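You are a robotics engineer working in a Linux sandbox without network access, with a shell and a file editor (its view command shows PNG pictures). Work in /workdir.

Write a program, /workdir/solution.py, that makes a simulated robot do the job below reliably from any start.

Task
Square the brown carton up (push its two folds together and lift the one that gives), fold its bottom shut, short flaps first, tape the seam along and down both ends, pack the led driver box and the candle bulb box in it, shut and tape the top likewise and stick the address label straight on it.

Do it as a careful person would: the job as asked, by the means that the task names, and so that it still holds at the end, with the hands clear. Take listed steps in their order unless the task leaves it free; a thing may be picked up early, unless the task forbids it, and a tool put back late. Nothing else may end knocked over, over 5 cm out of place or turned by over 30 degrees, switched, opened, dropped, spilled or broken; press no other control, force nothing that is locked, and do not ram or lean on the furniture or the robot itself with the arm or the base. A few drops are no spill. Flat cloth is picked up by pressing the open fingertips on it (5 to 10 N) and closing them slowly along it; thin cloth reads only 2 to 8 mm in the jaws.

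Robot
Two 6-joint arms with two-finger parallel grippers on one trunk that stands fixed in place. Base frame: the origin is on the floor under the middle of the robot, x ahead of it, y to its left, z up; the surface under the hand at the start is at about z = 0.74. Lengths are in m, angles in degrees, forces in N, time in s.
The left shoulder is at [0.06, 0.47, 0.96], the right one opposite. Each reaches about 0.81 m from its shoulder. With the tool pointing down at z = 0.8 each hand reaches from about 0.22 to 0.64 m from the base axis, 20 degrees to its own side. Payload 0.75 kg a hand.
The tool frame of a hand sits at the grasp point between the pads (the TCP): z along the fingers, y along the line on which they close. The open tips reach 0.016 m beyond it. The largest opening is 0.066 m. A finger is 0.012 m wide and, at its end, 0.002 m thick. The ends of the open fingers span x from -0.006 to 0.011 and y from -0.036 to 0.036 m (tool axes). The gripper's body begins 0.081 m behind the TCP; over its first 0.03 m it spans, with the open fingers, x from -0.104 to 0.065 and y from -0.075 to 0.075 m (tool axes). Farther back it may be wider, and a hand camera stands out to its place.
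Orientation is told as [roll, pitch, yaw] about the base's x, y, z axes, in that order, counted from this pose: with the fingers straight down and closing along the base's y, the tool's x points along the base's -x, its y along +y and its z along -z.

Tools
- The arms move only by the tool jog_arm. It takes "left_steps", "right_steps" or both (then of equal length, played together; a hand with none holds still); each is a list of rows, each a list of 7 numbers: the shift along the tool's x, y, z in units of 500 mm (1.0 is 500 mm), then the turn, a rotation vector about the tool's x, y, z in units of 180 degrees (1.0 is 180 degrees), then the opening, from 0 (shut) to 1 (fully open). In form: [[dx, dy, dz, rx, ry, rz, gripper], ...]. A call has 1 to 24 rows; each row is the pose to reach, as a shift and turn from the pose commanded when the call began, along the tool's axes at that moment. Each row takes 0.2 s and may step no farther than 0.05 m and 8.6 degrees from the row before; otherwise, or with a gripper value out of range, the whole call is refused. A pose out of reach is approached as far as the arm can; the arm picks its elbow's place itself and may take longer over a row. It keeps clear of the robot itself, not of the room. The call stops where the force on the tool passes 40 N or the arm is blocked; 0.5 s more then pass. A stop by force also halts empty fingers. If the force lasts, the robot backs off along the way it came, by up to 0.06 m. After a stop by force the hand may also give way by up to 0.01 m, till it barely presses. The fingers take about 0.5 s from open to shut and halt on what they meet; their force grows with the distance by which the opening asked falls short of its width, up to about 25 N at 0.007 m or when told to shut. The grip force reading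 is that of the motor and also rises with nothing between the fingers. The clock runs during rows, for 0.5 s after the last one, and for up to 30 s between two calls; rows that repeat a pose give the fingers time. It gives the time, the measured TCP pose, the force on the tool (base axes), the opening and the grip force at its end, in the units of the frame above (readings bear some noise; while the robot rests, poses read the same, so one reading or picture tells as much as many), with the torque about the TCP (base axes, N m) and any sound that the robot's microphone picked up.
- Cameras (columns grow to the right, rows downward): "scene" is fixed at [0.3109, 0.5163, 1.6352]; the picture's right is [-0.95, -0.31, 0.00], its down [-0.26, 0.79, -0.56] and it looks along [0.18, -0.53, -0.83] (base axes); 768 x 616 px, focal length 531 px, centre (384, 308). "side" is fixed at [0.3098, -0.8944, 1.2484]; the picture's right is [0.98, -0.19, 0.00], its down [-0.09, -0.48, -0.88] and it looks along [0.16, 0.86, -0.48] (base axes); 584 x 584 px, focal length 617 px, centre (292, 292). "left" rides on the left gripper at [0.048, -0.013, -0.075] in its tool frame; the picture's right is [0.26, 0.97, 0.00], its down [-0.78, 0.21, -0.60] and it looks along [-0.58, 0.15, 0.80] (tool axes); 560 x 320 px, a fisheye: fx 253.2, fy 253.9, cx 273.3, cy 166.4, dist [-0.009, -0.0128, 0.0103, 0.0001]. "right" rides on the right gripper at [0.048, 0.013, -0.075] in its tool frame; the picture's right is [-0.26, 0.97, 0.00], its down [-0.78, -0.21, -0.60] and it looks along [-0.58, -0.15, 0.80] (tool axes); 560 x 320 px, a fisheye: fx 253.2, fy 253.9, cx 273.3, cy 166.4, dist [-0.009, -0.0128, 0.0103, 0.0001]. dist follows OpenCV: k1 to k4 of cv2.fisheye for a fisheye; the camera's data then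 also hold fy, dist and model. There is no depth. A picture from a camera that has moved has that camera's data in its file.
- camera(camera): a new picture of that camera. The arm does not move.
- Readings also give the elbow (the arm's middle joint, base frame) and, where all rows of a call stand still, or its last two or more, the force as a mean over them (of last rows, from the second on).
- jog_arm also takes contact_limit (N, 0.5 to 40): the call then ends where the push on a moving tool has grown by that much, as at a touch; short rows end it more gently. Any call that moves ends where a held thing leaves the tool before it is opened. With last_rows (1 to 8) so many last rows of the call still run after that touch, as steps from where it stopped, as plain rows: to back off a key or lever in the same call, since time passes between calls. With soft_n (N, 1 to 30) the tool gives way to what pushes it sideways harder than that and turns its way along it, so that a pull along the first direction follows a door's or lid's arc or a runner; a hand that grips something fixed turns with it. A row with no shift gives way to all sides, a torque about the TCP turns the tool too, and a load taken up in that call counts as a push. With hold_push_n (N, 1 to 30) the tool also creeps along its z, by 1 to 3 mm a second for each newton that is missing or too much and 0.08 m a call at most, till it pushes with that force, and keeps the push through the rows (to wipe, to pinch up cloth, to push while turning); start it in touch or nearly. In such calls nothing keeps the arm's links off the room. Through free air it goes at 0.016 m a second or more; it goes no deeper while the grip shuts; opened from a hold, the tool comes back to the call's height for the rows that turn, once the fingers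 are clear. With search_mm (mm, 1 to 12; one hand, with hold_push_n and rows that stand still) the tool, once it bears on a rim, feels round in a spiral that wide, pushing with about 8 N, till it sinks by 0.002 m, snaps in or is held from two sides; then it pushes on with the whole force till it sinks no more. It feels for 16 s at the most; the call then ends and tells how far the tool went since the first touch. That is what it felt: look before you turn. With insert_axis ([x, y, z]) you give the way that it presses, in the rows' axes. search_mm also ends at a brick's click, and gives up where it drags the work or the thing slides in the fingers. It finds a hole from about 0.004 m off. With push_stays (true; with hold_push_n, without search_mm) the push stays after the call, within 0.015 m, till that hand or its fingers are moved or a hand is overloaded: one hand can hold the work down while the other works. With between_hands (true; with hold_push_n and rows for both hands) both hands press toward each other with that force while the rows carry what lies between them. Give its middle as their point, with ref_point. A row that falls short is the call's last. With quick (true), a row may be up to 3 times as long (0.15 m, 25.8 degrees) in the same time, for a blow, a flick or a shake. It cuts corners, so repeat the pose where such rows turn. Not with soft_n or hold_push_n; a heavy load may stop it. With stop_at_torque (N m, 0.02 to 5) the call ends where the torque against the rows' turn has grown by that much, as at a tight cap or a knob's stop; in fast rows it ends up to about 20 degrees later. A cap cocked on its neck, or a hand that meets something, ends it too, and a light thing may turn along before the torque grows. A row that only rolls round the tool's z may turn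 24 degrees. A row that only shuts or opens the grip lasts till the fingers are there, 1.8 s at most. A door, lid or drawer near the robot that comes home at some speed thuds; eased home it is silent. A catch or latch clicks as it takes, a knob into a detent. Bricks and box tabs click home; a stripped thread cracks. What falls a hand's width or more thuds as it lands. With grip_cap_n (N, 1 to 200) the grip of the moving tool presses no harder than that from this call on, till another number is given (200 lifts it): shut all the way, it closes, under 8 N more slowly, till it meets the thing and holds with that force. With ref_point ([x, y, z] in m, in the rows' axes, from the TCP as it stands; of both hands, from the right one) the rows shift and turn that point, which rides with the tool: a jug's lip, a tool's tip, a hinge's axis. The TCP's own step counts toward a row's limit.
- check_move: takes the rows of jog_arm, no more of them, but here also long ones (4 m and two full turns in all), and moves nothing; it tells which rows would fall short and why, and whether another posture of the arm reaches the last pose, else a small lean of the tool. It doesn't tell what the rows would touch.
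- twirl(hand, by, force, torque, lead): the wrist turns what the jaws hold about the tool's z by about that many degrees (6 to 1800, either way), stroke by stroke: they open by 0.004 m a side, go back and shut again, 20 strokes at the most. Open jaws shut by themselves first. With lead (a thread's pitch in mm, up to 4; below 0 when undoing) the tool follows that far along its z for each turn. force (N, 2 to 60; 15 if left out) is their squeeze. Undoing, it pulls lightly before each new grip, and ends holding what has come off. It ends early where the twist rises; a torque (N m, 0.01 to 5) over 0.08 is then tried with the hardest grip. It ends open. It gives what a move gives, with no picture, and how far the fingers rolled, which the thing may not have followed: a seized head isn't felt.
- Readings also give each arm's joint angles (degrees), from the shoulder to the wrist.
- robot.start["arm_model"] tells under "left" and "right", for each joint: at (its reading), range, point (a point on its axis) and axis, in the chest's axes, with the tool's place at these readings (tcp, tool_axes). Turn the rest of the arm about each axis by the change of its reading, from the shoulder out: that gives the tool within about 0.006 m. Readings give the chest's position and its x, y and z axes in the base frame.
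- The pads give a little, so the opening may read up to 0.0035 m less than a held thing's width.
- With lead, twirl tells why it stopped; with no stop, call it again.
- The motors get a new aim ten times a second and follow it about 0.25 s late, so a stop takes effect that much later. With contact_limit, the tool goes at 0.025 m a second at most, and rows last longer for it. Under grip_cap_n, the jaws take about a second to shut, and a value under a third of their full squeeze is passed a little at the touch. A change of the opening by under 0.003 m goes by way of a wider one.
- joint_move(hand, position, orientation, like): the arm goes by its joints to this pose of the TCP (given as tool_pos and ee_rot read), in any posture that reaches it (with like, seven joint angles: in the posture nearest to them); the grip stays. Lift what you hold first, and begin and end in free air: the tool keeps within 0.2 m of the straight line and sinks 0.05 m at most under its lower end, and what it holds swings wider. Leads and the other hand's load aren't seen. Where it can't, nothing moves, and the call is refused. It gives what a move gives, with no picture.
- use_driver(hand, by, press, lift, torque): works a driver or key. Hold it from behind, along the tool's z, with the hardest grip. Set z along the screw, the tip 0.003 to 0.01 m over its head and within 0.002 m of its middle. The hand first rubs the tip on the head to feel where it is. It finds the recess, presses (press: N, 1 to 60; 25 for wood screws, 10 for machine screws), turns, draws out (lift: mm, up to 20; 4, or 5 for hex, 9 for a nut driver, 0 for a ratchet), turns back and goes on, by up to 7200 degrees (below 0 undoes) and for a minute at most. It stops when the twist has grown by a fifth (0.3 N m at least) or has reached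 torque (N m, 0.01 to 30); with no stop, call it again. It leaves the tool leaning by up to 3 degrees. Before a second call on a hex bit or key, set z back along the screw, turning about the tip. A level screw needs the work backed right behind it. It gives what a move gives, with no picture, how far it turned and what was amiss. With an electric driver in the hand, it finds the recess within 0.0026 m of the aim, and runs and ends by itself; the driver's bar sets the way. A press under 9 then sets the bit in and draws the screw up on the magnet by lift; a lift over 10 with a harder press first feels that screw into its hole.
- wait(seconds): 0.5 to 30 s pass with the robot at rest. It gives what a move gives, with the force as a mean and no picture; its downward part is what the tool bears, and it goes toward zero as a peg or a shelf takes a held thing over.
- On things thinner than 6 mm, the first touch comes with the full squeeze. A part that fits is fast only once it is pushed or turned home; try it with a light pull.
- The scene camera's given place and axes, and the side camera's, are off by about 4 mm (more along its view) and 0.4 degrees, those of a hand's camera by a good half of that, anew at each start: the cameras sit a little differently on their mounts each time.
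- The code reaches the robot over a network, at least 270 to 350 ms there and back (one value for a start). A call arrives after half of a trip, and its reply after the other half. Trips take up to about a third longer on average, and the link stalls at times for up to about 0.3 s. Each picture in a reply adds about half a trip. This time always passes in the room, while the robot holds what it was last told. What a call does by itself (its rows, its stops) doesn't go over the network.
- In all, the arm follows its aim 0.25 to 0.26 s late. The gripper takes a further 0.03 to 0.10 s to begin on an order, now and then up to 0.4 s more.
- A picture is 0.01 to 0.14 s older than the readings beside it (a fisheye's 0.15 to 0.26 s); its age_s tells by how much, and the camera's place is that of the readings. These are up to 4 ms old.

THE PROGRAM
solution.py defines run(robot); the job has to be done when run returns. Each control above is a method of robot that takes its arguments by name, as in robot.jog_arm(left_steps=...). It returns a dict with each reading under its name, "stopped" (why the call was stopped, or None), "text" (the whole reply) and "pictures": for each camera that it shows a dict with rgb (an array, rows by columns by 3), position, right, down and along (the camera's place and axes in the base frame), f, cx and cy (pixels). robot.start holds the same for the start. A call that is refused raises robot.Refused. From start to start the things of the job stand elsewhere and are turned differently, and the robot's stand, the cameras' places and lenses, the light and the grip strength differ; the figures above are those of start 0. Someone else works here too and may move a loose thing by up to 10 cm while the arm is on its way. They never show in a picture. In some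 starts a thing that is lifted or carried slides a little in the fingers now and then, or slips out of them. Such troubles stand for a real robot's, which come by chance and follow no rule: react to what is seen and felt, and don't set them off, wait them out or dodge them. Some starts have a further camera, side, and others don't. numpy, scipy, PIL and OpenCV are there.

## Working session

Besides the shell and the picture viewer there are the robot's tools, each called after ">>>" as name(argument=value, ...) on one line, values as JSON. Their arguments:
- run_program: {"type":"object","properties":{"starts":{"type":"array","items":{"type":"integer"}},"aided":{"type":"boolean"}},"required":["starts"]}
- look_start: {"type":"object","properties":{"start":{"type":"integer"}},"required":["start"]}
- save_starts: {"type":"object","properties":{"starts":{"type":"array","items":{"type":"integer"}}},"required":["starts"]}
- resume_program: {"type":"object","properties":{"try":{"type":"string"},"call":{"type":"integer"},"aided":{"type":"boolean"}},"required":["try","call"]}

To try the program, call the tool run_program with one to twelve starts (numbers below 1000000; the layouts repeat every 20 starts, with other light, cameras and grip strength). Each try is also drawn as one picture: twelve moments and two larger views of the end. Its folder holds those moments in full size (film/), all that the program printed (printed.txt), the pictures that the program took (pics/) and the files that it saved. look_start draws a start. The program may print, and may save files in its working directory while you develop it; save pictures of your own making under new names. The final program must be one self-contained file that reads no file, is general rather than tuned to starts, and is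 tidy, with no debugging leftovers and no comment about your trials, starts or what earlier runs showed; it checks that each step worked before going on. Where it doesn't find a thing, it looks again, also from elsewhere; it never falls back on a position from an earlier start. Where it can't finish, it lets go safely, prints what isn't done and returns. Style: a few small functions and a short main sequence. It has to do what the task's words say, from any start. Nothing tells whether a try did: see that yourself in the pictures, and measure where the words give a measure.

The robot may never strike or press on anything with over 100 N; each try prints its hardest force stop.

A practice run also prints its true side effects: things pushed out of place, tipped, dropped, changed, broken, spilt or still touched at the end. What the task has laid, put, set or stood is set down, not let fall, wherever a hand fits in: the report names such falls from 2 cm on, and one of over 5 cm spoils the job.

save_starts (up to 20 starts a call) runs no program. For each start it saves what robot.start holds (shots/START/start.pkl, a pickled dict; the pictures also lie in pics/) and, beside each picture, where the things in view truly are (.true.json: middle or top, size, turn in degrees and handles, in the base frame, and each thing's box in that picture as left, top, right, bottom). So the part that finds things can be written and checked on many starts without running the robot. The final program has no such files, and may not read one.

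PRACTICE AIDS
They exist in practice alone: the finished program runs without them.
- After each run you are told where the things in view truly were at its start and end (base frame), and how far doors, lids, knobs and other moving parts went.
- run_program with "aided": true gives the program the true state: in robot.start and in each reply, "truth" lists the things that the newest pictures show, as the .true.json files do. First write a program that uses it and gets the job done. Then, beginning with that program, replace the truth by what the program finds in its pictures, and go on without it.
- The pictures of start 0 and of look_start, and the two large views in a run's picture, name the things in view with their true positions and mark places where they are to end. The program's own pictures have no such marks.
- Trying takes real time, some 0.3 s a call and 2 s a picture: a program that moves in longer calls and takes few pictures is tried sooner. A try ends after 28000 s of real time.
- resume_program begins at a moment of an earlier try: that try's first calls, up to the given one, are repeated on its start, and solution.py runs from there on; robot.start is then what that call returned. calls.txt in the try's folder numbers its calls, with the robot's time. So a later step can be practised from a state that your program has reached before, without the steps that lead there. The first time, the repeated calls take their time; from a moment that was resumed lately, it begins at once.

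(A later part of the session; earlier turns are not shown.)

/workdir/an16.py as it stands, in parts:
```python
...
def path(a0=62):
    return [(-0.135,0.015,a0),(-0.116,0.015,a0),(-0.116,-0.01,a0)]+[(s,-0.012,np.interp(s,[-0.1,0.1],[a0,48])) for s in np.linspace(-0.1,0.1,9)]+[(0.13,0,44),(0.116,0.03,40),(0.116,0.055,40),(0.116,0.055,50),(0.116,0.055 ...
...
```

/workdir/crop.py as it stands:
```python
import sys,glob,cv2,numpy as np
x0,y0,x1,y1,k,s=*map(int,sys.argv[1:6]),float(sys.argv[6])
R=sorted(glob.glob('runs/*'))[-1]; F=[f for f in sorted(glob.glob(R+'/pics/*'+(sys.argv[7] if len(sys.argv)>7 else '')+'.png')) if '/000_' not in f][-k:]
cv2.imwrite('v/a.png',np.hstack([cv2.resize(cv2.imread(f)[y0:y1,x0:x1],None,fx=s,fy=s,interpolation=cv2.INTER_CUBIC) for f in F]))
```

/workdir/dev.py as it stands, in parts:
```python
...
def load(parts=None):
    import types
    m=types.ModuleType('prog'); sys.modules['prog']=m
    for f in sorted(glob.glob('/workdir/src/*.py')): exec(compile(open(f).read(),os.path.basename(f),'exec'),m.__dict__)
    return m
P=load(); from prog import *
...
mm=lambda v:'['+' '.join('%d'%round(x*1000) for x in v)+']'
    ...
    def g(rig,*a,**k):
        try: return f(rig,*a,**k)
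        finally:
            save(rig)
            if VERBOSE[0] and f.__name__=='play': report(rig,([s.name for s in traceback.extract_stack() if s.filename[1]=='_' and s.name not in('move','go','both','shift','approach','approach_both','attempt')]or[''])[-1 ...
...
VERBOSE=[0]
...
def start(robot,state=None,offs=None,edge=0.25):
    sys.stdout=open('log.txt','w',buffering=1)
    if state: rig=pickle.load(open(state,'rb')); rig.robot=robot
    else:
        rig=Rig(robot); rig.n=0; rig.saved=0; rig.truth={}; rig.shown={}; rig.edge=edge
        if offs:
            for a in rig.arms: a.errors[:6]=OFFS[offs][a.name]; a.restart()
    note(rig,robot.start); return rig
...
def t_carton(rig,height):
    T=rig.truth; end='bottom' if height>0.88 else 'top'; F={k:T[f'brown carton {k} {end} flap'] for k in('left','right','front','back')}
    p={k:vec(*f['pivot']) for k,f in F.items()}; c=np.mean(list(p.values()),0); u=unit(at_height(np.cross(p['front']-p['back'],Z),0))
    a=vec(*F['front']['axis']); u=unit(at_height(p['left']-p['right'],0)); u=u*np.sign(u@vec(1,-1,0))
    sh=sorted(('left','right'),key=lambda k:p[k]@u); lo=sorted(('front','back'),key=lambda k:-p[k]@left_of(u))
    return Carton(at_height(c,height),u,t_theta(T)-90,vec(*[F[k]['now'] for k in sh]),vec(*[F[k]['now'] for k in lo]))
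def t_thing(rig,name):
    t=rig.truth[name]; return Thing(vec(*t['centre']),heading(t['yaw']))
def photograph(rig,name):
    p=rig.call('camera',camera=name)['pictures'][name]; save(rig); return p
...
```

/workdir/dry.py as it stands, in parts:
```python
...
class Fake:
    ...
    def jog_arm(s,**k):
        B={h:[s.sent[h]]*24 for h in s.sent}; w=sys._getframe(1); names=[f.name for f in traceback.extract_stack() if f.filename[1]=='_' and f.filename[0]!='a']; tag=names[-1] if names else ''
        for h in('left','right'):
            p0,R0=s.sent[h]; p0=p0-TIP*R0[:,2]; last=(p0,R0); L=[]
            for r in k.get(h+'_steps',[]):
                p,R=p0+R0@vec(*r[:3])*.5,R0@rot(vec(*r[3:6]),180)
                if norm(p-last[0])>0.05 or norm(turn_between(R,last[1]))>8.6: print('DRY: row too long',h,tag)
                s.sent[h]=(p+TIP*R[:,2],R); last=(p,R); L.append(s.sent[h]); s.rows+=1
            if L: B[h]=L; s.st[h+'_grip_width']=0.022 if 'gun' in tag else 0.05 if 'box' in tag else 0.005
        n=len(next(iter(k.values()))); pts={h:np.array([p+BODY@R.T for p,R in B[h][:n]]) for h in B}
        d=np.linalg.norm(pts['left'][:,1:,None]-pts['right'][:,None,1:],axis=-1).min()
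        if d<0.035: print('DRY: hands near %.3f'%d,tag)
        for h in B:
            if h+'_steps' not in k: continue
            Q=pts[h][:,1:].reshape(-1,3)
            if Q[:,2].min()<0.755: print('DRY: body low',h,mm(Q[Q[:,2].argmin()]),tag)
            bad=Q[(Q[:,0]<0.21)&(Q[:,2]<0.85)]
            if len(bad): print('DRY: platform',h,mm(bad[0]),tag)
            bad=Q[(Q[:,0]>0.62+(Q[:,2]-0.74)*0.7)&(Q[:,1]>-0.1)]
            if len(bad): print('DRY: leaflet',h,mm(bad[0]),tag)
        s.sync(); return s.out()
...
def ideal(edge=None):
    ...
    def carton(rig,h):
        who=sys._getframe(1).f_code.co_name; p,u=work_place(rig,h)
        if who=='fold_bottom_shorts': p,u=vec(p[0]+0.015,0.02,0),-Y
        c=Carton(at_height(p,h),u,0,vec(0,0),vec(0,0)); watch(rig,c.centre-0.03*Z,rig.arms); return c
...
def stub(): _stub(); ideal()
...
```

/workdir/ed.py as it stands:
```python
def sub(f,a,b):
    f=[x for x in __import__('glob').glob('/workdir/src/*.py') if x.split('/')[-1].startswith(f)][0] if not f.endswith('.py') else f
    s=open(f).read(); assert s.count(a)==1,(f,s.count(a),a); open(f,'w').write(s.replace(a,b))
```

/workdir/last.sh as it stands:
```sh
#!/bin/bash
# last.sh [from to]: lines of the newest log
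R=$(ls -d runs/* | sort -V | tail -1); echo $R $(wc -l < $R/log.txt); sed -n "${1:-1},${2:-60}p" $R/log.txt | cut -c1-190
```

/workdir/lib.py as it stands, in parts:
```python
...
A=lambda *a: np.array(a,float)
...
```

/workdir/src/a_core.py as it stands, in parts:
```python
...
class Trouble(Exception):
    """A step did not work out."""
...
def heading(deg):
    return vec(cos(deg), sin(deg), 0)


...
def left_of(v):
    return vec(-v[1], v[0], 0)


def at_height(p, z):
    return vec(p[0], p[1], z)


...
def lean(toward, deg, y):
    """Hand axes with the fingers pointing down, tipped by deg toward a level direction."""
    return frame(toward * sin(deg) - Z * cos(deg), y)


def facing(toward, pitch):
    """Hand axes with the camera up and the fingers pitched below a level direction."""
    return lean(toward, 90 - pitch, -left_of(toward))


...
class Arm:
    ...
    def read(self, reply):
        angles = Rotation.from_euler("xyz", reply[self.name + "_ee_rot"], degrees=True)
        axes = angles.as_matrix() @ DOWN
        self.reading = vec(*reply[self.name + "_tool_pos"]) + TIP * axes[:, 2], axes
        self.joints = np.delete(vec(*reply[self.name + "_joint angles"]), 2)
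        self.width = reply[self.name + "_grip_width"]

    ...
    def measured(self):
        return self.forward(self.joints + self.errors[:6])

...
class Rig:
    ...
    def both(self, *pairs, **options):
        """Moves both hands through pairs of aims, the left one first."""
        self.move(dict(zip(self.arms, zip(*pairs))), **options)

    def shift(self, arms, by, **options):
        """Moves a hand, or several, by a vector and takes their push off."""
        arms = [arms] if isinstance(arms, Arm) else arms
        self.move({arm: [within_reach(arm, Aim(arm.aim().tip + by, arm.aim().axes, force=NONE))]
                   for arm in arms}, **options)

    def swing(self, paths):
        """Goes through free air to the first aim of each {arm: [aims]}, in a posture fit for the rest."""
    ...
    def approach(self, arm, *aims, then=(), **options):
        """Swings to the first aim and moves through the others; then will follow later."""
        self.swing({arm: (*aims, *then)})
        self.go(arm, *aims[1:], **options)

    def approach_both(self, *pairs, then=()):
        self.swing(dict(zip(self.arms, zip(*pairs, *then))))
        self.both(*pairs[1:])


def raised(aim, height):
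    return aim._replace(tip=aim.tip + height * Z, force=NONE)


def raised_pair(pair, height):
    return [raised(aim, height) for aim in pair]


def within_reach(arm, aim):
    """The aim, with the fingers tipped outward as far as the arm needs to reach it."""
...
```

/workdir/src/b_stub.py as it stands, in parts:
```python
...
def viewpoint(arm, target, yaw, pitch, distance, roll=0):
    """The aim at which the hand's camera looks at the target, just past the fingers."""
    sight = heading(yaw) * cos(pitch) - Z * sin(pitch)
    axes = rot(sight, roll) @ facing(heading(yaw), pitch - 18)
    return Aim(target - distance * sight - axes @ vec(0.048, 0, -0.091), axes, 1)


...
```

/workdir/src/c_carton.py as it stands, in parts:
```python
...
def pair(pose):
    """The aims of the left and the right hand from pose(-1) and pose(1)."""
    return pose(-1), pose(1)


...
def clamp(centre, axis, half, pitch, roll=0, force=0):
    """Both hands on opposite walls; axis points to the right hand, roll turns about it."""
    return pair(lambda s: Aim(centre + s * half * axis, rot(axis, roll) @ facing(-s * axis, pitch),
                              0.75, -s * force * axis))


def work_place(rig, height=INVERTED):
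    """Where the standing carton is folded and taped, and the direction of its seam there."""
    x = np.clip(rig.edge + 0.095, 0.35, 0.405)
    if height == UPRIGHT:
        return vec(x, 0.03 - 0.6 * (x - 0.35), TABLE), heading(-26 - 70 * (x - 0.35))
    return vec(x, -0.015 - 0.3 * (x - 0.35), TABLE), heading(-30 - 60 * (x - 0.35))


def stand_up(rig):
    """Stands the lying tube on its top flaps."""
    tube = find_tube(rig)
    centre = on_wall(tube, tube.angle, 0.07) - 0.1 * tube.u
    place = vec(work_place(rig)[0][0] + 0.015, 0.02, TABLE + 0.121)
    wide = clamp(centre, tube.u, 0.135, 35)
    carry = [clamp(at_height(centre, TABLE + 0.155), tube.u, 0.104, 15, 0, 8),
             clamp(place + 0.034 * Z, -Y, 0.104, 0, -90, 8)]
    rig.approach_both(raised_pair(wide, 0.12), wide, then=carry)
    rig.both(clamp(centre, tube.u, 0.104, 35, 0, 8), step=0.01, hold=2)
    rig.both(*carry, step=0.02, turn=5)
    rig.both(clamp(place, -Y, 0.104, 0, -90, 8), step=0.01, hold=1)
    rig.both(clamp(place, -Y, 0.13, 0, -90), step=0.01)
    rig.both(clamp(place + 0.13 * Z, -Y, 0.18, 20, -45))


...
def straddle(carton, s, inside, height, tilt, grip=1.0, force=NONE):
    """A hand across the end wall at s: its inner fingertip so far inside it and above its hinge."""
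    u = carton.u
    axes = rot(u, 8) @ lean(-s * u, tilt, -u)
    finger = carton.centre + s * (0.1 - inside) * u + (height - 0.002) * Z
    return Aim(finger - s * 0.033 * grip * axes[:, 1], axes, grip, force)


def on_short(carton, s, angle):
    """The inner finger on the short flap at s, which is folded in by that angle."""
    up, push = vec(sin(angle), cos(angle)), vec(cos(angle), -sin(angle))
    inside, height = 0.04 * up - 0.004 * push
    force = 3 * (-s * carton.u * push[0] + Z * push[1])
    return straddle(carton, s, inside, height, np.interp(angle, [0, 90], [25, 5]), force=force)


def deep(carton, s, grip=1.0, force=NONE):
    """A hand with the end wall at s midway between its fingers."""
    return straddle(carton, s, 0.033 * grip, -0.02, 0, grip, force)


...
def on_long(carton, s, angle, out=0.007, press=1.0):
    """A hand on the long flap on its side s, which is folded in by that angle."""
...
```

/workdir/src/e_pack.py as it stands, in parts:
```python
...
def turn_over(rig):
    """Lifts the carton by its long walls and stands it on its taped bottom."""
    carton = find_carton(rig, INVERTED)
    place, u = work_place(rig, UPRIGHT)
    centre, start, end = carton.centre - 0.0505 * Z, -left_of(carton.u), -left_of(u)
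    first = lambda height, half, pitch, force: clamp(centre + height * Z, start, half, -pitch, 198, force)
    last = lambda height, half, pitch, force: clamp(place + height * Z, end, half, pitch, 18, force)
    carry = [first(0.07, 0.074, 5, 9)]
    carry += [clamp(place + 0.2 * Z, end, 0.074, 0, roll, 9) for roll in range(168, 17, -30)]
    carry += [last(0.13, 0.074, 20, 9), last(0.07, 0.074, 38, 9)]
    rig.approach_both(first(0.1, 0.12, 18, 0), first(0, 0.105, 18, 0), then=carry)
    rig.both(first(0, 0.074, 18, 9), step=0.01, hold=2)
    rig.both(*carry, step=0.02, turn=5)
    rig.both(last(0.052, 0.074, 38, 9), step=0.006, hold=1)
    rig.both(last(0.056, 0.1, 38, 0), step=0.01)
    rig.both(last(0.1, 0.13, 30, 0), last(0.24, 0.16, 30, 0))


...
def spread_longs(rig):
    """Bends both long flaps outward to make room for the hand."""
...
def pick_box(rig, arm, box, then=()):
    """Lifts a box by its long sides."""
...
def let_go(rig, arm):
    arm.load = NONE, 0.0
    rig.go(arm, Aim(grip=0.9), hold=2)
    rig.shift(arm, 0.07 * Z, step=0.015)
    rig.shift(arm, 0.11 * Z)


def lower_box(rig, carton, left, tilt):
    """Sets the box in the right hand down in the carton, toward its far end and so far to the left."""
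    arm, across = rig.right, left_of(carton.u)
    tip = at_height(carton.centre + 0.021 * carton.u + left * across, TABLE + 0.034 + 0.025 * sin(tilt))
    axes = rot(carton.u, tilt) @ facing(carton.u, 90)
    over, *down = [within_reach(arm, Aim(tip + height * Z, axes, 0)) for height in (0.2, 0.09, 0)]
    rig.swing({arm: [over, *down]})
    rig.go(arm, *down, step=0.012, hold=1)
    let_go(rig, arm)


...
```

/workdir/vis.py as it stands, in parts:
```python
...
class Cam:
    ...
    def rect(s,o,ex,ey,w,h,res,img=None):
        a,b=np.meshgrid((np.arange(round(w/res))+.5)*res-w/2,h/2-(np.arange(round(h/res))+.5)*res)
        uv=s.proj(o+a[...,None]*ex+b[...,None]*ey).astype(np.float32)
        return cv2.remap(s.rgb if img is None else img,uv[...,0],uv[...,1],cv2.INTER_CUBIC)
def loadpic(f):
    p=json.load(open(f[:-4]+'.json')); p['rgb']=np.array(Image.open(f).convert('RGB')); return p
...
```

```bash
cd /workdir && ./last.sh 1 60; python3 crop.py 60 0 500 320 4 0.7 right
```

```text
runs/072_start10 40
[158] swing L[305 186 976] e[1 1 -1] R[305 -124 976] e[0 0 -2]
[161] look carton [346 30 844] -27 -3.0 [-0.  0.] [ 1. -1.]
[163] swing L[367 72 966] e[1 0 1] R[325 -11 966] e[0 0 0]
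[164] spread_long L[366 71 899] e[-1 0 3] R[323 -10 896] e[-2 1 1]
[165] spread_long L[396 136 863] e[-2 1 -2] R[290 -77 862] e[-3 -3 -3] c[317 -36 792] y154 t90 bb90 bt-72 fb90 ft-71 lb101 lw87 rb101
[166] spread_long L[367 72 966] e[0 0 1] R[326 -10 965] e[0 0 0] c[317 -36 792] y154 t90 bb90 bt-35 fb90 ft-34 lb101 lw87 rb101
[168] swing L[304 186 975] e[0 1 -2] R[304 -125 976] e[0 -1 -1]
[171] look carton [346 30 844] -26 -3.0 [-0.  0.] [-35. -34.]
[172] swing L[293 220 1012] e[-2 1 -2] R[304 -126 976] e[0 -1 -1]
   box [314 -302 760] 55.0 0
[174] swing L[291 220 1011] e[-4 2 -3] R[314 -301 959] e[0 1 1]
[175] pick_box R[314 -303 809] e[0 -1 1]
[176] pick_box L[291 220 1010] e[-4 2 -4] R[315 -303 758] e[1 -1 0]
[177] pick_box L[291 221 1011] e[-4 2 -3] R[314 -303 758] e[0 -1 0] w48.8
[178] pick_box R[316 -301 990] e[2 1 2] w48.8
[1.5, 0.9, -5.2]
[180] swing R[357 11 979] e[-2 1 5] w48.8
[181] lower_box R[358 11 778] e[-1 1 4] w48.8 c[317 -36 792] y154 t90 bb90 bt-35 fb90 ft-34 lb99 lw87 rb98
[182] let_go L[290 221 1010] e[-5 2 -4] R[359 12 774] e[0 2 0] c[317 -36 792] y154 t90 bb90 bt-35 fb90 ft-35 lb98 lw87 rb98
[183] let_go R[359 10 847] e[0 0 3] c[317 -37 792] y154 t90 bb90 bt-35 fb90 ft-34 lb97 lw87 rb98
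[184] let_go R[360 10 957] e[1 0 3]
   box [358 11 777] 154.0 1
[186] push_box_as R[375 49 776] e[-2 2 1]
[187] push_box_as R[357 8 774] e[-1 0 -1] c[306 -61 792] y154 t90 bb90 bt-35 fb90 ft-34 lb94 lw87 rb98
[188] push_box_as R[366 21 797] e[1 -1 2] c[306 -62 792] y154 t90 bb90 bt-35 fb90 ft-34 lb94 lw87 rb98
[189] push_box_as R[366 21 966] e[1 -1 1]
   box [342 -26 774] 157.0 4
   box [453 -313 760] 69.0 0
[191] swing L[290 221 1011] e[-5 2 -3] R[452 -315 958] e[-1 -2 0] c[306 -62 792] y154 t90 bb90 bt-35 ft-34 lw87 rb98
[192] pick_box R[455 -314 808] e[2 -1 0] c[306 -62 792] y154 t90 bt-35 ft-34 lb94 lw87
[193] pick_box R[454 -315 759] e[1 -2 1]
[194] pick_box R[453 -315 758] e[0 -2 0]
Traceback (most recent call last):
  File "solution.py", line 5, in run
    exec(open('/workdir/exp.py').read(),globals()); main(robot)
                                                    ~~~~^^^^^^^
  File "<string>", line 12, in main
  File "e_pack.py", line 50, in pick_box
prog.Trouble: the box is not in the jaws
```

View /workdir/v/a.png

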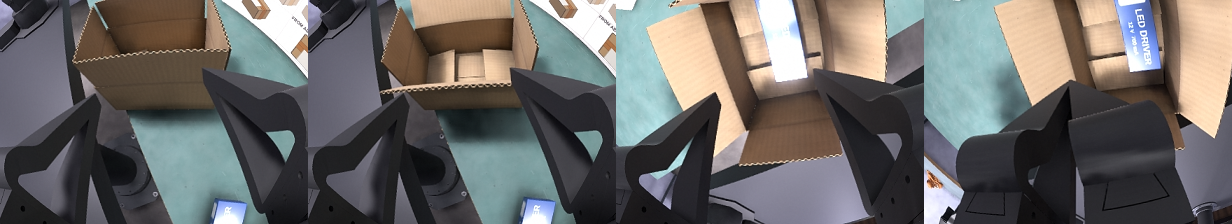

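```bash
cd /workdir && python3 - <<'E'
from dev import *
for n in (172,174,178,184,189,191,192,193,194):
    r=pickle.load(open(f'runs/072_start10/state_{n}.pkl','rb')); t=r.tr.get('candle bulb box'); g=r.tr.get('blue tape gun'); print(n,t and t['centre'],mm(r.right.measured()[0]),g and g['centre'])
E
sed -n 188,195p runs/072_start10/calls.txt; ls runs/072_start10/pics | tail -5
```

```text
172 [0.453, -0.313, 0.76] [304 -126 976] None
174 [0.453, -0.313, 0.76] [314 -301 959] None
178 [0.453, -0.313, 0.76] [316 -301 990] None
184 [0.453, -0.313, 0.76] [360 10 957] None
189 [0.453, -0.313, 0.76] [366 21 966] None
191 [0.453, -0.313, 0.76] [452 -315 958] [0.66, -0.469, 0.769]
192 [0.488, -0.289, 0.76] [455 -314 808] [0.66, -0.469, 0.769]
193 [0.531, -0.261, 0.76] [454 -315 759] [0.66, -0.469, 0.769]
194 [0.531, -0.261, 0.76] [453 -315 758] [0.66, -0.469, 0.769]
188 455.2 s jog_arm
189 457.6 s jog_arm
190 457.9 s camera
191 462.9 s jog_arm
192 464.9 s jog_arm
193 466.9 s jog_arm
194 468.8 s jog_arm
219_right.png
234_right.json
234_right.png
239_right.json
239_right.png
```

```bash
cd /workdir && python3 - <<'E'
from ed import sub
sub('c','''def work_place(rig, height=INVERTED):''','''def work_place(rig):''')
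sub('c','''    if height == UPRIGHT:
        return vec(x, 0.03 - 0.6 * (x - 0.35), TABLE), heading(-26 - 70 * (x - 0.35))
    return vec(x, -0.015 - 0.3 * (x - 0.35), TABLE), heading(-30 - 60 * (x - 0.35))
''','''    return vec(x, -0.5 * (x - 0.35), TABLE), heading(-27 - 100 * (x - 0.35))
''')
sub('dry.py','p,u=work_place(rig,h)','p,u=work_place(rig)')
sub('e','work_place(rig, UPRIGHT)','work_place(rig)')
s=open('src/e_pack.py').read(); s=s[:s.index('def lower_box')]
s+='''def lower_box(rig, carton, side):
    """Sets the box in the right hand down in the carton, against its far end and on one side."""
    arm, u = rig.right, carton.u
    spot = at_height(carton.centre + side * 0.034 * left_of(u), TABLE + 0.039)
    axes = rot(u, side * 13) @ facing(u, 90)
    over, *down = [within_reach(arm, Aim(spot + along * u + height * Z, axes, 0))
                   for along, height in ((0.01, 0.2), (0.01, 0.09), (0.015, 0.03), (0.03, 0.012), (0.03, 0))]
    rig.swing({arm: [over, *down]})
    rig.go(arm, *down, step=0.012, hold=1)
    let_go(rig, arm)


def move_carton(rig, carton, place, u):
    """Takes the standing carton by its long walls to a place on the table, its seam along u."""
    hold = lambda spot, axis, up, half, force: clamp(at_height(spot, carton.centre[2] - 0.045 + up), -left_of(axis),
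                                                     half, 38, 18, force)
    carry = [hold(carton.centre, carton.u, 0.008, 0.074, 9), hold(place, u, 0.008, 0.074, 9), hold(place, u, 0, 0.074, 9)]
    rig.approach_both(hold(carton.centre, carton.u, 0.13, 0.14, 0), hold(carton.centre, carton.u, 0, 0.105, 0), then=carry)
    rig.both(hold(carton.centre, carton.u, 0, 0.074, 9), step=0.01, hold=2)
    rig.both(*carry, step=0.012, turn=3, hold=1)
    rig.both(hold(place, u, 0, 0.105, 0), step=0.01)
    rig.both(hold(place, u, 0.15, 0.15, 0))


def on_far_short(carton, angle, force=3.0):
    """The right hand's shut fingers on the right part of the far short flap, folded in by that angle."""
    u = carton.u
    up, push = Z * cos(angle) - u * sin(angle), -u * cos(angle) - Z * sin(angle)
    tip = carton.centre + 0.102 * u - 0.0037 * Z - 0.035 * left_of(u) + 0.055 * up - 0.004 * push
    return Aim(tip, rot(u, 20) @ lean(-u, 10, -u), 0, force * push)


def fold_top(rig):
    """Folds the top flaps, the short ones first, and creases them so that they stay half shut."""
    carton = find_carton(rig, UPRIGHT)
    u = carton.u
    ready = pair(lambda s: straddle(carton, s, -0.04, 0.048, 25))
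    rig.approach_both(raised_pair(ready, 0.07), ready)
    rig.both(*[pair(lambda s: on_short(carton, s, a)) for a in range(0, 91, 15)], step=0.012)
    rig.both((deep(carton, -1, 1, -2 * u - 3.5 * Z), straddle(carton, 1, 0.036, -0.018, 3, 1, 2 * u - 3.5 * Z)),
             step=0.008, hold=1)
    rig.go(rig.left, deep(carton, -1, 0), hold=3)
'''
open('src/e_pack.py','w').write(s)
E
cat > exp.py <<'E'
def main(robot):
    stub(); rig=start(robot,'/workdir/runs/072_start10/state_171.pkl'); VERBOSE[0]=1
    def box(name):
        b=t_thing(rig,name); print('   box',mm(b.centre),rig.truth[name]['yaw'],rig.truth[name].get('tilt')); return b
    c=t_carton(rig,UPRIGHT)
    move_carton(rig,c,*work_place(rig))
    c=P.find_carton(rig,UPRIGHT)
    rig.swing({rig.left:[viewpoint(rig.left,c.centre,-75,45,0.36)]})
    pick_box(rig,rig.right,box('led driver box'))
    lower_box(rig,c,-1); photograph(rig,'right'); box('led driver box')
    c=P.find_carton(rig,UPRIGHT)
    try: pick_box(rig,rig.right,box('candle bulb box'))
    except Trouble:
        rig.go(rig.right,Aim(grip=1)); rig.shift(rig.right,0.2*Z); pick_box(rig,rig.right,box('candle bulb box'))
    lower_box(rig,c,1); photograph(rig,'right'); box('led driver box'); box('candle bulb box')
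    fold_top(rig)
E
python3 dry.py
```

```text
DRY: platform right [187 -116 841] move_carton
DRY: platform right [195 -101 817] move_carton
DRY: platform right [207 -76 838] move_carton
DRY: platform right [206 -114 825] move_carton
DRY: platform right [188 -150 842] move_carton Traceback (most recent call last):
  File "/workdir/dry.py", line 78, in <module>
    try: DRY=1; exec(src,globals()); main(F); err='ok'
                                     ~~~~^^^
  File "<string>", line 16, in main
  File "e_pack.py", line 99, in fold_top
  File "a_core.py", line 331, in approach_both
  File "/workdir/dry.py", line 65, in sw
    _sw(rig,paths)
    ~~~^^^^^^^^^^^
  File "a_core.py", line 309, in swing
  File "a_core.py", line 175, in posture_for
  File "a_core.py", line 154, in postures
prog.Trouble: the right hand cannot reach there
 666 rows
```

```bash
cd /workdir && python3 - <<'E'
from ed import sub
s=open('src/e_pack.py').read(); s=s[:s.index('def move_carton')]
s+='''def move_carton(rig, carton, place, u):
    """Takes the standing carton by its long walls to a place on the table, its seam along u."""
    hold = lambda spot, axis, up, half, force: clamp(at_height(spot, carton.centre[2] - 0.045 + up), -left_of(axis),
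                                                     half, -42, 180, force)
    carry = [hold(carton.centre, carton.u, 0.008, 0.074, 9), hold(place, u, 0.008, 0.074, 9), hold(place, u, 0, 0.074, 9)]
    rig.approach_both(hold(carton.centre, carton.u, 0.13, 0.12, 0), hold(carton.centre, carton.u, 0, 0.1, 0), then=carry)
    rig.both(hold(carton.centre, carton.u, 0, 0.074, 9), step=0.01, hold=2)
    rig.both(*carry, step=0.012, turn=3, hold=1)
    rig.both(hold(place, u, 0, 0.1, 0), step=0.01)
    rig.both(hold(place, u, 0.15, 0.13, 0))


def on_far_short(carton, angle, out=0.007, press=1.0):
    """The right hand's shut fingers on the far short flap, which is folded in by that angle."""
    u = carton.u
    up, push = Z * cos(angle) - u * sin(angle), -u * cos(angle) - Z * sin(angle)
    tip = carton.centre + 0.102 * u - 0.0037 * Z + 0.05 * up - out * push
    return Aim(tip, rot(u, 12) @ facing(u, 102), 0, press * 0.13 * (0.42 * angle + 5) * push)


def fold_top(rig):
    """Folds the top flaps, the short ones first, and creases them so that they stay half shut."""
    carton = find_carton(rig, UPRIGHT)
    u, aside = carton.u, carton._replace(centre=carton.centre - 0.022 * left_of(carton.u))
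    ready = straddle(aside, -1, -0.04, 0.048, 25), on_far_short(aside, 0, 0.035, 0)
    rig.approach_both(raised_pair(ready, 0.06), ready)
    rig.both(*[(on_short(aside, -1, a), on_far_short(aside, a)) for a in range(0, 91, 15)], step=0.012)
    rig.both((deep(aside, -1, 1, -2 * u - 3.5 * Z), on_far_short(aside, 100, 0.003)), step=0.008, hold=1)
    rig.go(rig.left, deep(aside, -1, 0), hold=3)
    if not 0.002 < rig.left.width < 0.012:
        raise Trouble("the near short flap is not pinched")
    rig.go(rig.left, deep(aside, -1), hold=1)
    rig.go(rig.left, straddle(aside, -1, 0.025, 0.01, 0), step=0.015)
    rig.shift(rig.left, 0.085 * Z)
    near = carton._replace(centre=carton.centre - 0.04 * u)
    ready = on_long(near, -1, -35, 0.025, 0)
    rig.approach(rig.left, raised(ready._replace(tip=ready.tip + 0.015 * left_of(u)), 0.09), ready)
    rig.go(rig.left, *[on_long(near, -1, a) for a in range(-30, 91, 15)], step=0.012)
    rig.go(rig.left, Aim(force=-12 * Z))
    rig.shift(rig.right, 0.1 * Z - 0.02 * left_of(u))
    far = carton._replace(centre=carton.centre + 0.03 * u)
    ready = on_long(far, 1, -35, 0.025, 0)
    rig.approach(rig.right, raised(ready._replace(tip=ready.tip - 0.015 * left_of(u)), 0.09), ready)
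    rig.go(rig.right, *[on_long(far, 1, a) for a in range(-30, 91, 15)], step=0.012, hold=1)
    rig.both((on_long(near, -1, 40, 0.015, 0), on_long(far, 1, 40, 0.015, 0)),
             (raised(on_long(near, -1, 0, 0.025, 0), 0.06), raised(on_long(far, 1, 0, 0.025, 0), 0.06)))
'''
open('src/e_pack.py','w').write(s)
E
cat > exp.py <<'E'
def main(robot):
    stub(); rig=start(robot,'/workdir/runs/070_start10/state_142.pkl'); VERBOSE[0]=0
    def box(name):
        b=t_thing(rig,name); print('   box',mm(b.centre),rig.truth[name]['yaw'],rig.truth[name].get('tilt')); return b
    turn_over(rig); spread_longs(rig); VERBOSE[0]=1
    c=P.find_carton(rig,UPRIGHT)
    pick_box(rig,rig.right,box('led driver box'))
    lower_box(rig,c,-1); box('led driver box')
    c=P.find_carton(rig,UPRIGHT)
    try: pick_box(rig,rig.right,box('candle bulb box'))
    except Trouble:
        rig.go(rig.right,Aim(grip=1)); rig.shift(rig.right,0.2*Z); pick_box(rig,rig.right,box('candle bulb box'))
    lower_box(rig,c,1); photograph(rig,'right'); box('led driver box'); box('candle bulb box')
    fold_top(rig)
    c=P.find_carton(rig,UPRIGHT)
    p,u=work_place(rig)
    move_carton(rig,c,p+0.03*Y,u)
    c=P.find_carton(rig,UPRIGHT)
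E
python3 dry.py v
```

```text
  swing carton l[35, -18, 128, 64, 38, 98] r[35, -18, 128, 64, 38, 98]
  swing turn_over l[22, 30, 93, 76, 80, -141] r[57, -3, 145, -1, -35, -18]
DRY: platform right [205 -111 820] turn_over
DRY: platform right [189 -154 831] turn_over
  swing carton l[35, -11, 137, 84, 34, 73] r[35, -11, 137, 84, 34, 73]
  swing spread_longs l[43, 28, 71, 30, 75, 99] r[57, 11, 97, 5, 42, -99]
  swing pick_box r[33, -8, 115, 0, 72, -22]
  swing main r[57, 36, 49, -1, 96, -96]
  swing pick_box r[22, 14, 88, 0, 78, -47]
  swing main r[57, 36, 51, 1, 76, -96]
  swing fold_top l[85, 11, 101, -28, 63, 158] r[38, 39, 51, 16, 85, -117]
DRY: hands near 0.017 fold_top
DRY: hands near 0.021 fold_top
DRY: hands near 0.024 fold_top
DRY: hands near 0.010 fold_top
DRY: hands near 0.013 fold_top
  swing fold_top l[21, 24, 97, 65, 82, 59]
  swing fold_top r[48, -8, 125, 23, 26, -33]
  swing carton l[35, -11, 137, 84, 34, 73] r[35, -11, 137, 84, 34, 73]
  swing move_carton l[28, 29, 85, 51, 74, -108] r[54, -3, 133, 67, 8, -73]
DRY: ['move_carton', 'approach_both'] right q4 7 margin 4 stretch 0.296 [54, -3, 133, 67, 8, -73] [54, 22, 133, 164, 24, -171]
DRY: ['move_carton'] right q4 21 margin 4 stretch 0.320 [54, 22, 133, 164, 24, -171] [55, 25, 128, 163, 21, -169]
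DRY: ['move_carton'] right q4 16 margin 4 stretch 0.345 [55, 25, 128, 163, 21, -169] [58, 27, 122, 167, 17, -171]
DRY: ['move_carton'] right q4 17 margin 3 stretch 0.345 [58, 27, 122, 167, 17, -171] [57, 25, 128, 168, 21, -172]
DRY: ['move_carton'] right q4 5 margin 3 stretch 0.319 [57, 25, 128, 168, 21, -172] [57, -3, 128, 31, 9, -35]
  swing carton l[35, -11, 137, 84, 34, 73] r[35, -11, 137, 84, 34, 73] ok 1458 rows
```

```bash
cd /workdir && sed -n 1,60p vis.py | head -70; python3 - <<'E'
from vis import *
cam=Cam(loadpic('shots/10/pics/000_scene.png'))
im=cam.rect(A(0.15,0.0,0.83),-Y,X,1.2,0.4,0.002)
im=cv2.cvtColor(np.clip(im*1.6,0,255).astype(np.uint8),cv2.COLOR_RGB2BGR)
cv2.line(im,(0,75),(600,75),(0,0,255),1)
cam=Cam(loadpic('shots/10/pics/000_side.png')) if os.path.exists('shots/10/pics/000_side.png') else Cam(loadpic('start0/pics/000_side.png'))
im2=cam.rect(A(0.15,0.0,0.83),-Y,X,1.2,0.4,0.002); im2=cv2.cvtColor(np.clip(im2*1.6,0,255).astype(np.uint8),cv2.COLOR_RGB2BGR);cv2.line(im2,(0,75),(600,75),(0,0,255),1)
cv2.imwrite('v/a.png',np.vstack([im,im2]))
E
```

```text
from lib import *
import cv2
from PIL import Image
class Cam:
    def __init__(s,p):
        s.rgb=np.asarray(p['rgb']); s.p=np.array(p['position'],float)
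        M=np.c_[p['right'],p['down'],p['along']]; U,_,V=np.linalg.svd(M); s.R=U@V
        s.f=A(p['f'],p.get('fy',p['f'])); s.c=A(p['cx'],p['cy']); s.k=np.array(p['dist']) if p.get('model')=='fisheye' else None
    def moved(s,x):
        import copy; c=copy.copy(s); c.p=s.p+x[:3]; c.R=Rot.from_rotvec(x[3:6]).as_matrix()@s.R; return c
    def proj(s,P):
        d=(np.asarray(P)-s.p)@s.R
        if s.k is None: return s.c+s.f*d[...,:2]/np.maximum(d[...,2:],1e-3)-0.5
        r=np.linalg.norm(d[...,:2],axis=-1,keepdims=True)+1e-12; t=np.arctan2(r,d[...,2:]); t2=np.minimum(t*t,2.0)
        return s.c+s.f*d[...,:2]/r*t*(1+t2*(s.k[0]+t2*(s.k[1]+t2*(s.k[2]+t2*s.k[3]))))-0.5
    def ray(s,uv):
        m=(np.asarray(uv,float)+0.5-s.c)/s.f
        if s.k is None: d=np.concatenate([m,np.ones_like(m[...,:1])],-1)
        else:
            r=np.linalg.norm(m,axis=-1,keepdims=True)+1e-12; t=r.copy()
            for _ in range(6): t2=t*t; t=r/(1+t2*(s.k[0]+t2*(s.k[1]+t2*(s.k[2]+t2*s.k[3]))))
            d=np.concatenate([m/r*np.sin(t),np.cos(t)],-1)
        return (d/np.linalg.norm(d,axis=-1,keepdims=True))@s.R.T
    def onz(s,uv,z):
        d=s.ray(uv); return s.p+d*((z-s.p[2])/d[...,2:])
    def rect(s,o,ex,ey,w,h,res,img=None):
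        a,b=np.meshgrid((np.arange(round(w/res))+.5)*res-w/2,h/2-(np.arange(round(h/res))+.5)*res)
        uv=s.proj(o+a[...,None]*ex+b[...,None]*ey).astype(np.float32)
        return cv2.remap(s.rgb if img is None else img,uv[...,0],uv[...,1],cv2.INTER_CUBIC)
def loadpic(f):
    p=json.load(open(f[:-4]+'.json')); p['rgb']=np.array(Image.open(f).convert('RGB')); return p
def tile(ims,cols,name='v/a.png'):
    h=max(i.shape[0] for i in ims); w=max(i.shape[1] for i in ims); n=-(-len(ims)//cols)
    W=np.zeros((h*n,w*cols,3),np.uint8)
    for k,i in enumerate(ims): W[k//cols*h:k//cols*h+i.shape[0],k%cols*w:k%cols*w+i.shape[1]]=i if i.ndim==3 else i[...,None]
    Image.fromarray(W).save(name)
def flat_truth(T):
    c=T['brown carton']; a=np.radians(c['yaw']); u=A(np.cos(a),np.sin(a),0)
    return A(*c['centre'][:2],0.74)+0.07*u,u,np.cross(Z,u)
from scipy.ndimage import map_coordinates, gaussian_filter1d
def seg(a,b,n,m=0.008):
    a,b=A(*a),A(*b); L=np.linalg.norm(b-a); t=np.linspace(m,L-m,max(2,int(L/0.01)))/L
    return a+t[:,None]*(b-a),np.tile(A(*n),(len(t),1))
def flat_edges():
    E=[]
    for s in (1,-1):
        E+=[seg((-.167,s*.1185,.007),(-.032,s*.1185,.012),(0,s,0)),seg((-.026,s*.1212,.0125),(.168,s*.1212,.0125),(0,s,0)),
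            seg((-.167,s*.05,.007),(-.167,s*.1185,.007),(-1,0,0)),seg((.168,s*.05,.0125),(.168,s*.121,.0125),(1,0,0)),
            seg((-.032,s*.05,.012),(-.032,s*.1185,.012),(1,0,0)),seg((-.026,s*.05,.0125),(-.026,s*.121,.0125),(-1,0,0))]
    E+=[seg((-.171,-.047,.007),(-.171,.047,.007),(-1,0,0)),seg((.171,-.047,.0125),(.171,.047,.0125),(1,0,0))]
    return np.vstack([e[0] for e in E]),np.vstack([e[1] for e in E])
def find_edges(cam,F,P,T,N,rng,valid=None,thr=4):
    uv=cam.proj(P); t=cam.proj(P+T*1e-3)-uv; n=t[:,::-1]*[1,-1]; n/=np.linalg.norm(n,axis=1,keepdims=True)+1e-12
    n*=np.sign(((cam.proj(P+N*1e-3)-uv)*n).sum(1))[:,None]
    s=np.arange(-rng-2,rng+2.01,0.5); Q=uv[:,None]+s[None,:,None]*n[:,None]
    pr=map_coordinates(F,[Q[...,1],Q[...,0]],order=1,mode='nearest')
    g=-gaussian_filter1d(pr,1.6,axis=1,order=1)*2
    ok=map_coordinates(np.ones(F.shape,np.float32) if valid is None else valid.astype(np.float32),[Q[...,1],Q[...,0]],order=0,cval=0)>0.5
    g=g*ok; g[:,:4]=0; g[:,-4:]=0
    k=np.clip((g*(1-0.5*(s/(rng+2))**2)).argmax(1),1,len(s)-2); i=np.arange(len(P))
```

View /workdir/v/a.png

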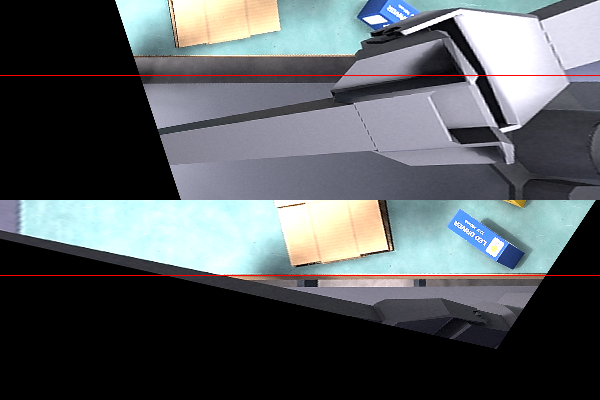

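```bash
cd /workdir && python3 - <<'E'
from ed import sub
sub('dry.py','Q[:,0]<0.21','Q[:,0]<0.187')
sub('e','carton.centre[2] - 0.045 + up','carton.centre[2] - 0.035 + up')
sub('e','half, -42, 180, force','half, -18, 162, force')
sub('e','rot(u, 12) @ facing(u, 102)','rot(u, 12) @ facing(-u, np.interp(angle, [0, 90], [85, 65]))')
E
python3 dry.py
```

```text
DRY: platform right [184 -170 845] turn_over ok 1333 rows
```

>>> resume_program(try="070_start10", call=142, aided=true)

```text
start 10: the program ran to its end; ended at 584 s after 97 calls; force stops 0; side effects: none; picture: runs/073_start10/film.png
truly, at the start (base frame, m): brown carton middle [0.378, 0.083, 0.742], turned 9.0 degrees; led driver box middle [0.314, -0.302, 0.76], turned 55.0 degrees; brown carton inside top [0.385, 0.039, 0.813], turned 9.0 degrees; candle bulb box middle [0.453, -0.313, 0.76], turned 69.0 degrees; address label middle [0.622, -0.304, 0.815], turned -84.0 degrees; brown carton left bottom flap middle [0.362, -0.003, 0.748], turned to 0.0 degrees (shut 90.0, open 0.0); brown carton left wall middle [0.348, 0.078, 0.748], turned to 2.0 degrees (shut 90.0, open 0.0); brown carton front bottom flap middle [0.392, -0.002, 0.742], turned to 0.0 degrees (shut 90.0, open 0.0); brown carton left top flap middle [0.335, 0.16, 0.748], turned to 0.0 degrees (shut 90.0, open 0.0); brown carton front top flap middle [0.364, 0.168, 0.742], turned to 0.0 degrees (shut 90.0, open 0.0); label feeder middle [0.648, -0.301, 0.777], turned -84.0 degrees; brown carton back wall middle [0.516, 0.106, 0.751], turned to 178.0 degrees (shut 90.0, open 0.0); brown carton back bottom flap middle [0.53, 0.021, 0.751], turned to 0.0 degrees (shut 90.0, open 0.0); brown carton back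 top flap middle [0.502, 0.191, 0.751], turned to 0.0 degrees (shut 90.0, open 0.0); brown carton right bottom flap middle [0.559, 0.03, 0.744], turned to -0.0 degrees (shut 90.0, open 0.0); brown carton right top flap middle [0.532, 0.192, 0.744], turned to -0.0 degrees (shut 90.0, open 0.0)
truly, at the end (base frame, m): brown carton middle [0.321, -0.039, 0.792], turned 154.0 degrees; led driver box middle [0.36, -0.025, 0.767], turned 156.0 degrees; candle bulb box middle [0.388, 0.042, 0.767], turned 154.0 degrees; address label middle [0.622, -0.304, 0.815], turned -84.0 degrees; brown carton front top flap middle [0.333, -0.016, 0.868], turned to 45.8 degrees (shut 90.0, open 0.0); brown carton back top flap middle [0.366, 0.067, 0.864], turned to 53.1 degrees (shut 90.0, open 0.0); brown carton right top flap middle [0.291, 0.058, 0.836], turned to 94.5 degrees (shut 90.0, open 0.0); brown carton left top flap middle [0.409, -0.003, 0.84], turned to 88.5 degrees (shut 90.0, open 0.0); brown carton back wall middle [0.379, 0.093, 0.792], turned to 92.7 degrees (shut 90.0, open 0.0); brown carton right wall middle [0.259, 0.072, 0.792], turned to 87.3 degrees (shut 90.0, open 0.0); brown carton left wall middle [0.442, -0.018, 0.792], turned to 87.3 degrees (shut 90.0, open 0.0); brown carton right bottom flap middle [0.291, 0.058, 0.746], turned to 89.9 degrees (shut 90.0, open 0.0); brown carton front bottom flap middle [0.337, -0.007, 0.742], turned to 90.2 degrees (shut 90.0, open 0.0); brown carton back bottom flap middle [0.363, 0.061, 0.742], turned to 90.1 degrees (shut 90.0, open 0.0); label feeder middle [0.648, -0.301, 0.777], turned -84.0 degrees
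truly, parts that move: brown carton left bottom flap turns from 90 (shut) to 0 (open) degrees: 0 at the start, 0 to 102.8 on the way, 93.1 at the end; brown carton left wall turns from 90 (shut) to 0 (open) degrees: 2 at the start, 2 to 87.3 on the way, 87.3 at the end; brown carton front bottom flap turns from 90 (shut) to 0 (open) degrees: 0 at the start, 0 to 90.5 on the way, 90.2 at the end; brown carton left top flap turns from 90 (shut) to 0 (open) degrees: 0 at the start, 0 to 107.8 on the way, 88.5 at the end; brown carton front top flap turns from 90 (shut) to 0 (open) degrees: 0 at the start, -71.5 to 90.3 on the way, 45.8 at the end; brown carton back wall turns from 90 (shut) to 0 (open) degrees: 178 at the start, 92.7 to 178 on the way, 92.7 at the end; brown carton back bottom flap turns from 90 (shut) to 0 (open) degrees: 0 at the start, 0 to 90.7 on the way, 90.1 at the end; brown carton back top flap turns from 90 (shut) to 0 (open) degrees: 0 at the start, -71 to 90.5 on the way, 53.1 at the end
```

```bash
cd /workdir && ./last.sh 1 90 | grep -v -E "swing|let_go|pick_box" | sed 's/bb9. //; s/fb9. //; s/lw87//'; python3 crop.py 60 0 500 320 4 0.7 right
```

```text
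runs/073_start10 60
[147] look carton [353 -19 912] -31 -3.0 [103. 103.] [91. 90.]
[161] look carton [344 2 844] -27 -3.0 [-0.  0.] [ 1. -0.]
[171] look carton [344 1 844] -27 -3.0 [-0.  0.] [-35. -35.]
   box [314 -302 760] 55.0 0
[179] lower_box R[359 -44 784] e[3 -1 5] w48.8 c[315 -65 792] y153 t90 bt-35 ft-35 lb96  rb97
   box [356 -47 772] 153.0 3
[187] look carton [341 -5 844] -27 -3.0 [-0.  0.] [-34. -34.]
   box [453 -313 760] 69.0 0
[195] lower_box R[384 14 782] e[0 1 3] w47.2 c[312 -70 792] y153 t90 bt-34 ft-34 lb94  rb97
   box [355 -53 771] 155.0 3
   box [383 14 771] 153.0 3
[204] look carton [344 0 844] -27 -3.0 [-0.  0.] [-34. -34.]
[206] fold_top L[181 59 876] e[-3 0 1] R[454 -81 889] e[-3 1 -1]
[207] fold_top L[249 22 844] e[-3 -1 1] R[384 -50 841] e[3 -7 -5] c[315 -66 792] y153 t90 bt-34 ft-34 lt91  rb95 rt86
[208] fold_top L[245 24 823] e[-1 -2 1] R[385 -50 832] e[4 -7 -3] c[315 -66 792] y153 t90 bt-34 ft-35 lt103  rb92 rt119
[209] fold_top L[243 26 823] e[-2 0 1] w5.5 R[385 -51 830] e[4 -8 -4] c[315 -65 792] y154 t90 bt-34 ft-38 lt106  rb92 rt172
[210] fold_top L[245 25 823] e[0 -1 1] c[315 -65 792] y154 t90 bt-34 ft-38 lt106  rb90 rt121
[211] fold_top L[239 27 854] e[1 -2 2] c[315 -65 792] y154 t90 bt-34 ft-38 lt106  rb90 rt95
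[212] fold_top L[237 30 937] e[-1 0 1] R[385 -51 829] e[4 -8 -5]
[215] fold_top L[363 127 876] e[-1 0 2]
[216] fold_top L[317 33 848] e[1 1 -3] R[385 -52 828] e[4 -9 -6] c[315 -65 792] y154 t90 bt90 ft-39 lt108  rb90 rt95
[217] fold_top L[318 32 847] e[2 1 -4]
[218] fold_top L[317 32 847] e[1 0 -3] R[371 -62 936] e[-1 -1 2] c[315 -65 792] y154 t90 bt90 ft-35 lt90  rb90 rt95
[220] fold_top R[313 -124 873] e[-3 -2 -1]
[221] fold_top L[318 31 847] e[2 0 -4] R[363 -28 851] e[-1 -1 1] c[315 -65 792] y154 t90 bt90 ft90 lt90  rb90 rt95
[222] fold_top L[354 103 959] e[2 0 1] R[328 -99 956] e[0 -1 -2] c[315 -65 792] y154 t90 bt53 ft46 lt88  rb90 rt94
[227] look carton [344 1 844] -26 -3.0 [94. 88.] [53. 46.]
[230] move_carton L[389 91 811] e[1 0 2] R[300 -85 812] e[1 3 4]
[231] move_carton L[380 70 811] e[4 3 3] R[317 -64 815] e[6 1 7] c[320 -63 792] y153 t90 bt53 ft46 lt88  rb90 rt94
[232] move_carton L[388 100 812] e[4 4 3] R[323 -35 816] e[7 1 7] c[326 -32 792] y153 t90 bt53 ft46 lt88  rb90 rt94
[233] move_carton L[396 121 809] e[1 1 0] R[305 -60 809] e[0 0 0] c[321 -39 792] y154 t90 bt53 ft46 lt88  rb90 rt94
[234] move_carton L[407 147 959] e[-2 1 1] R[292 -89 956] e[1 -4 -3]
[239] look carton [350 27 844] -26 -3.0 [94. 88.] [53. 46.]
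```

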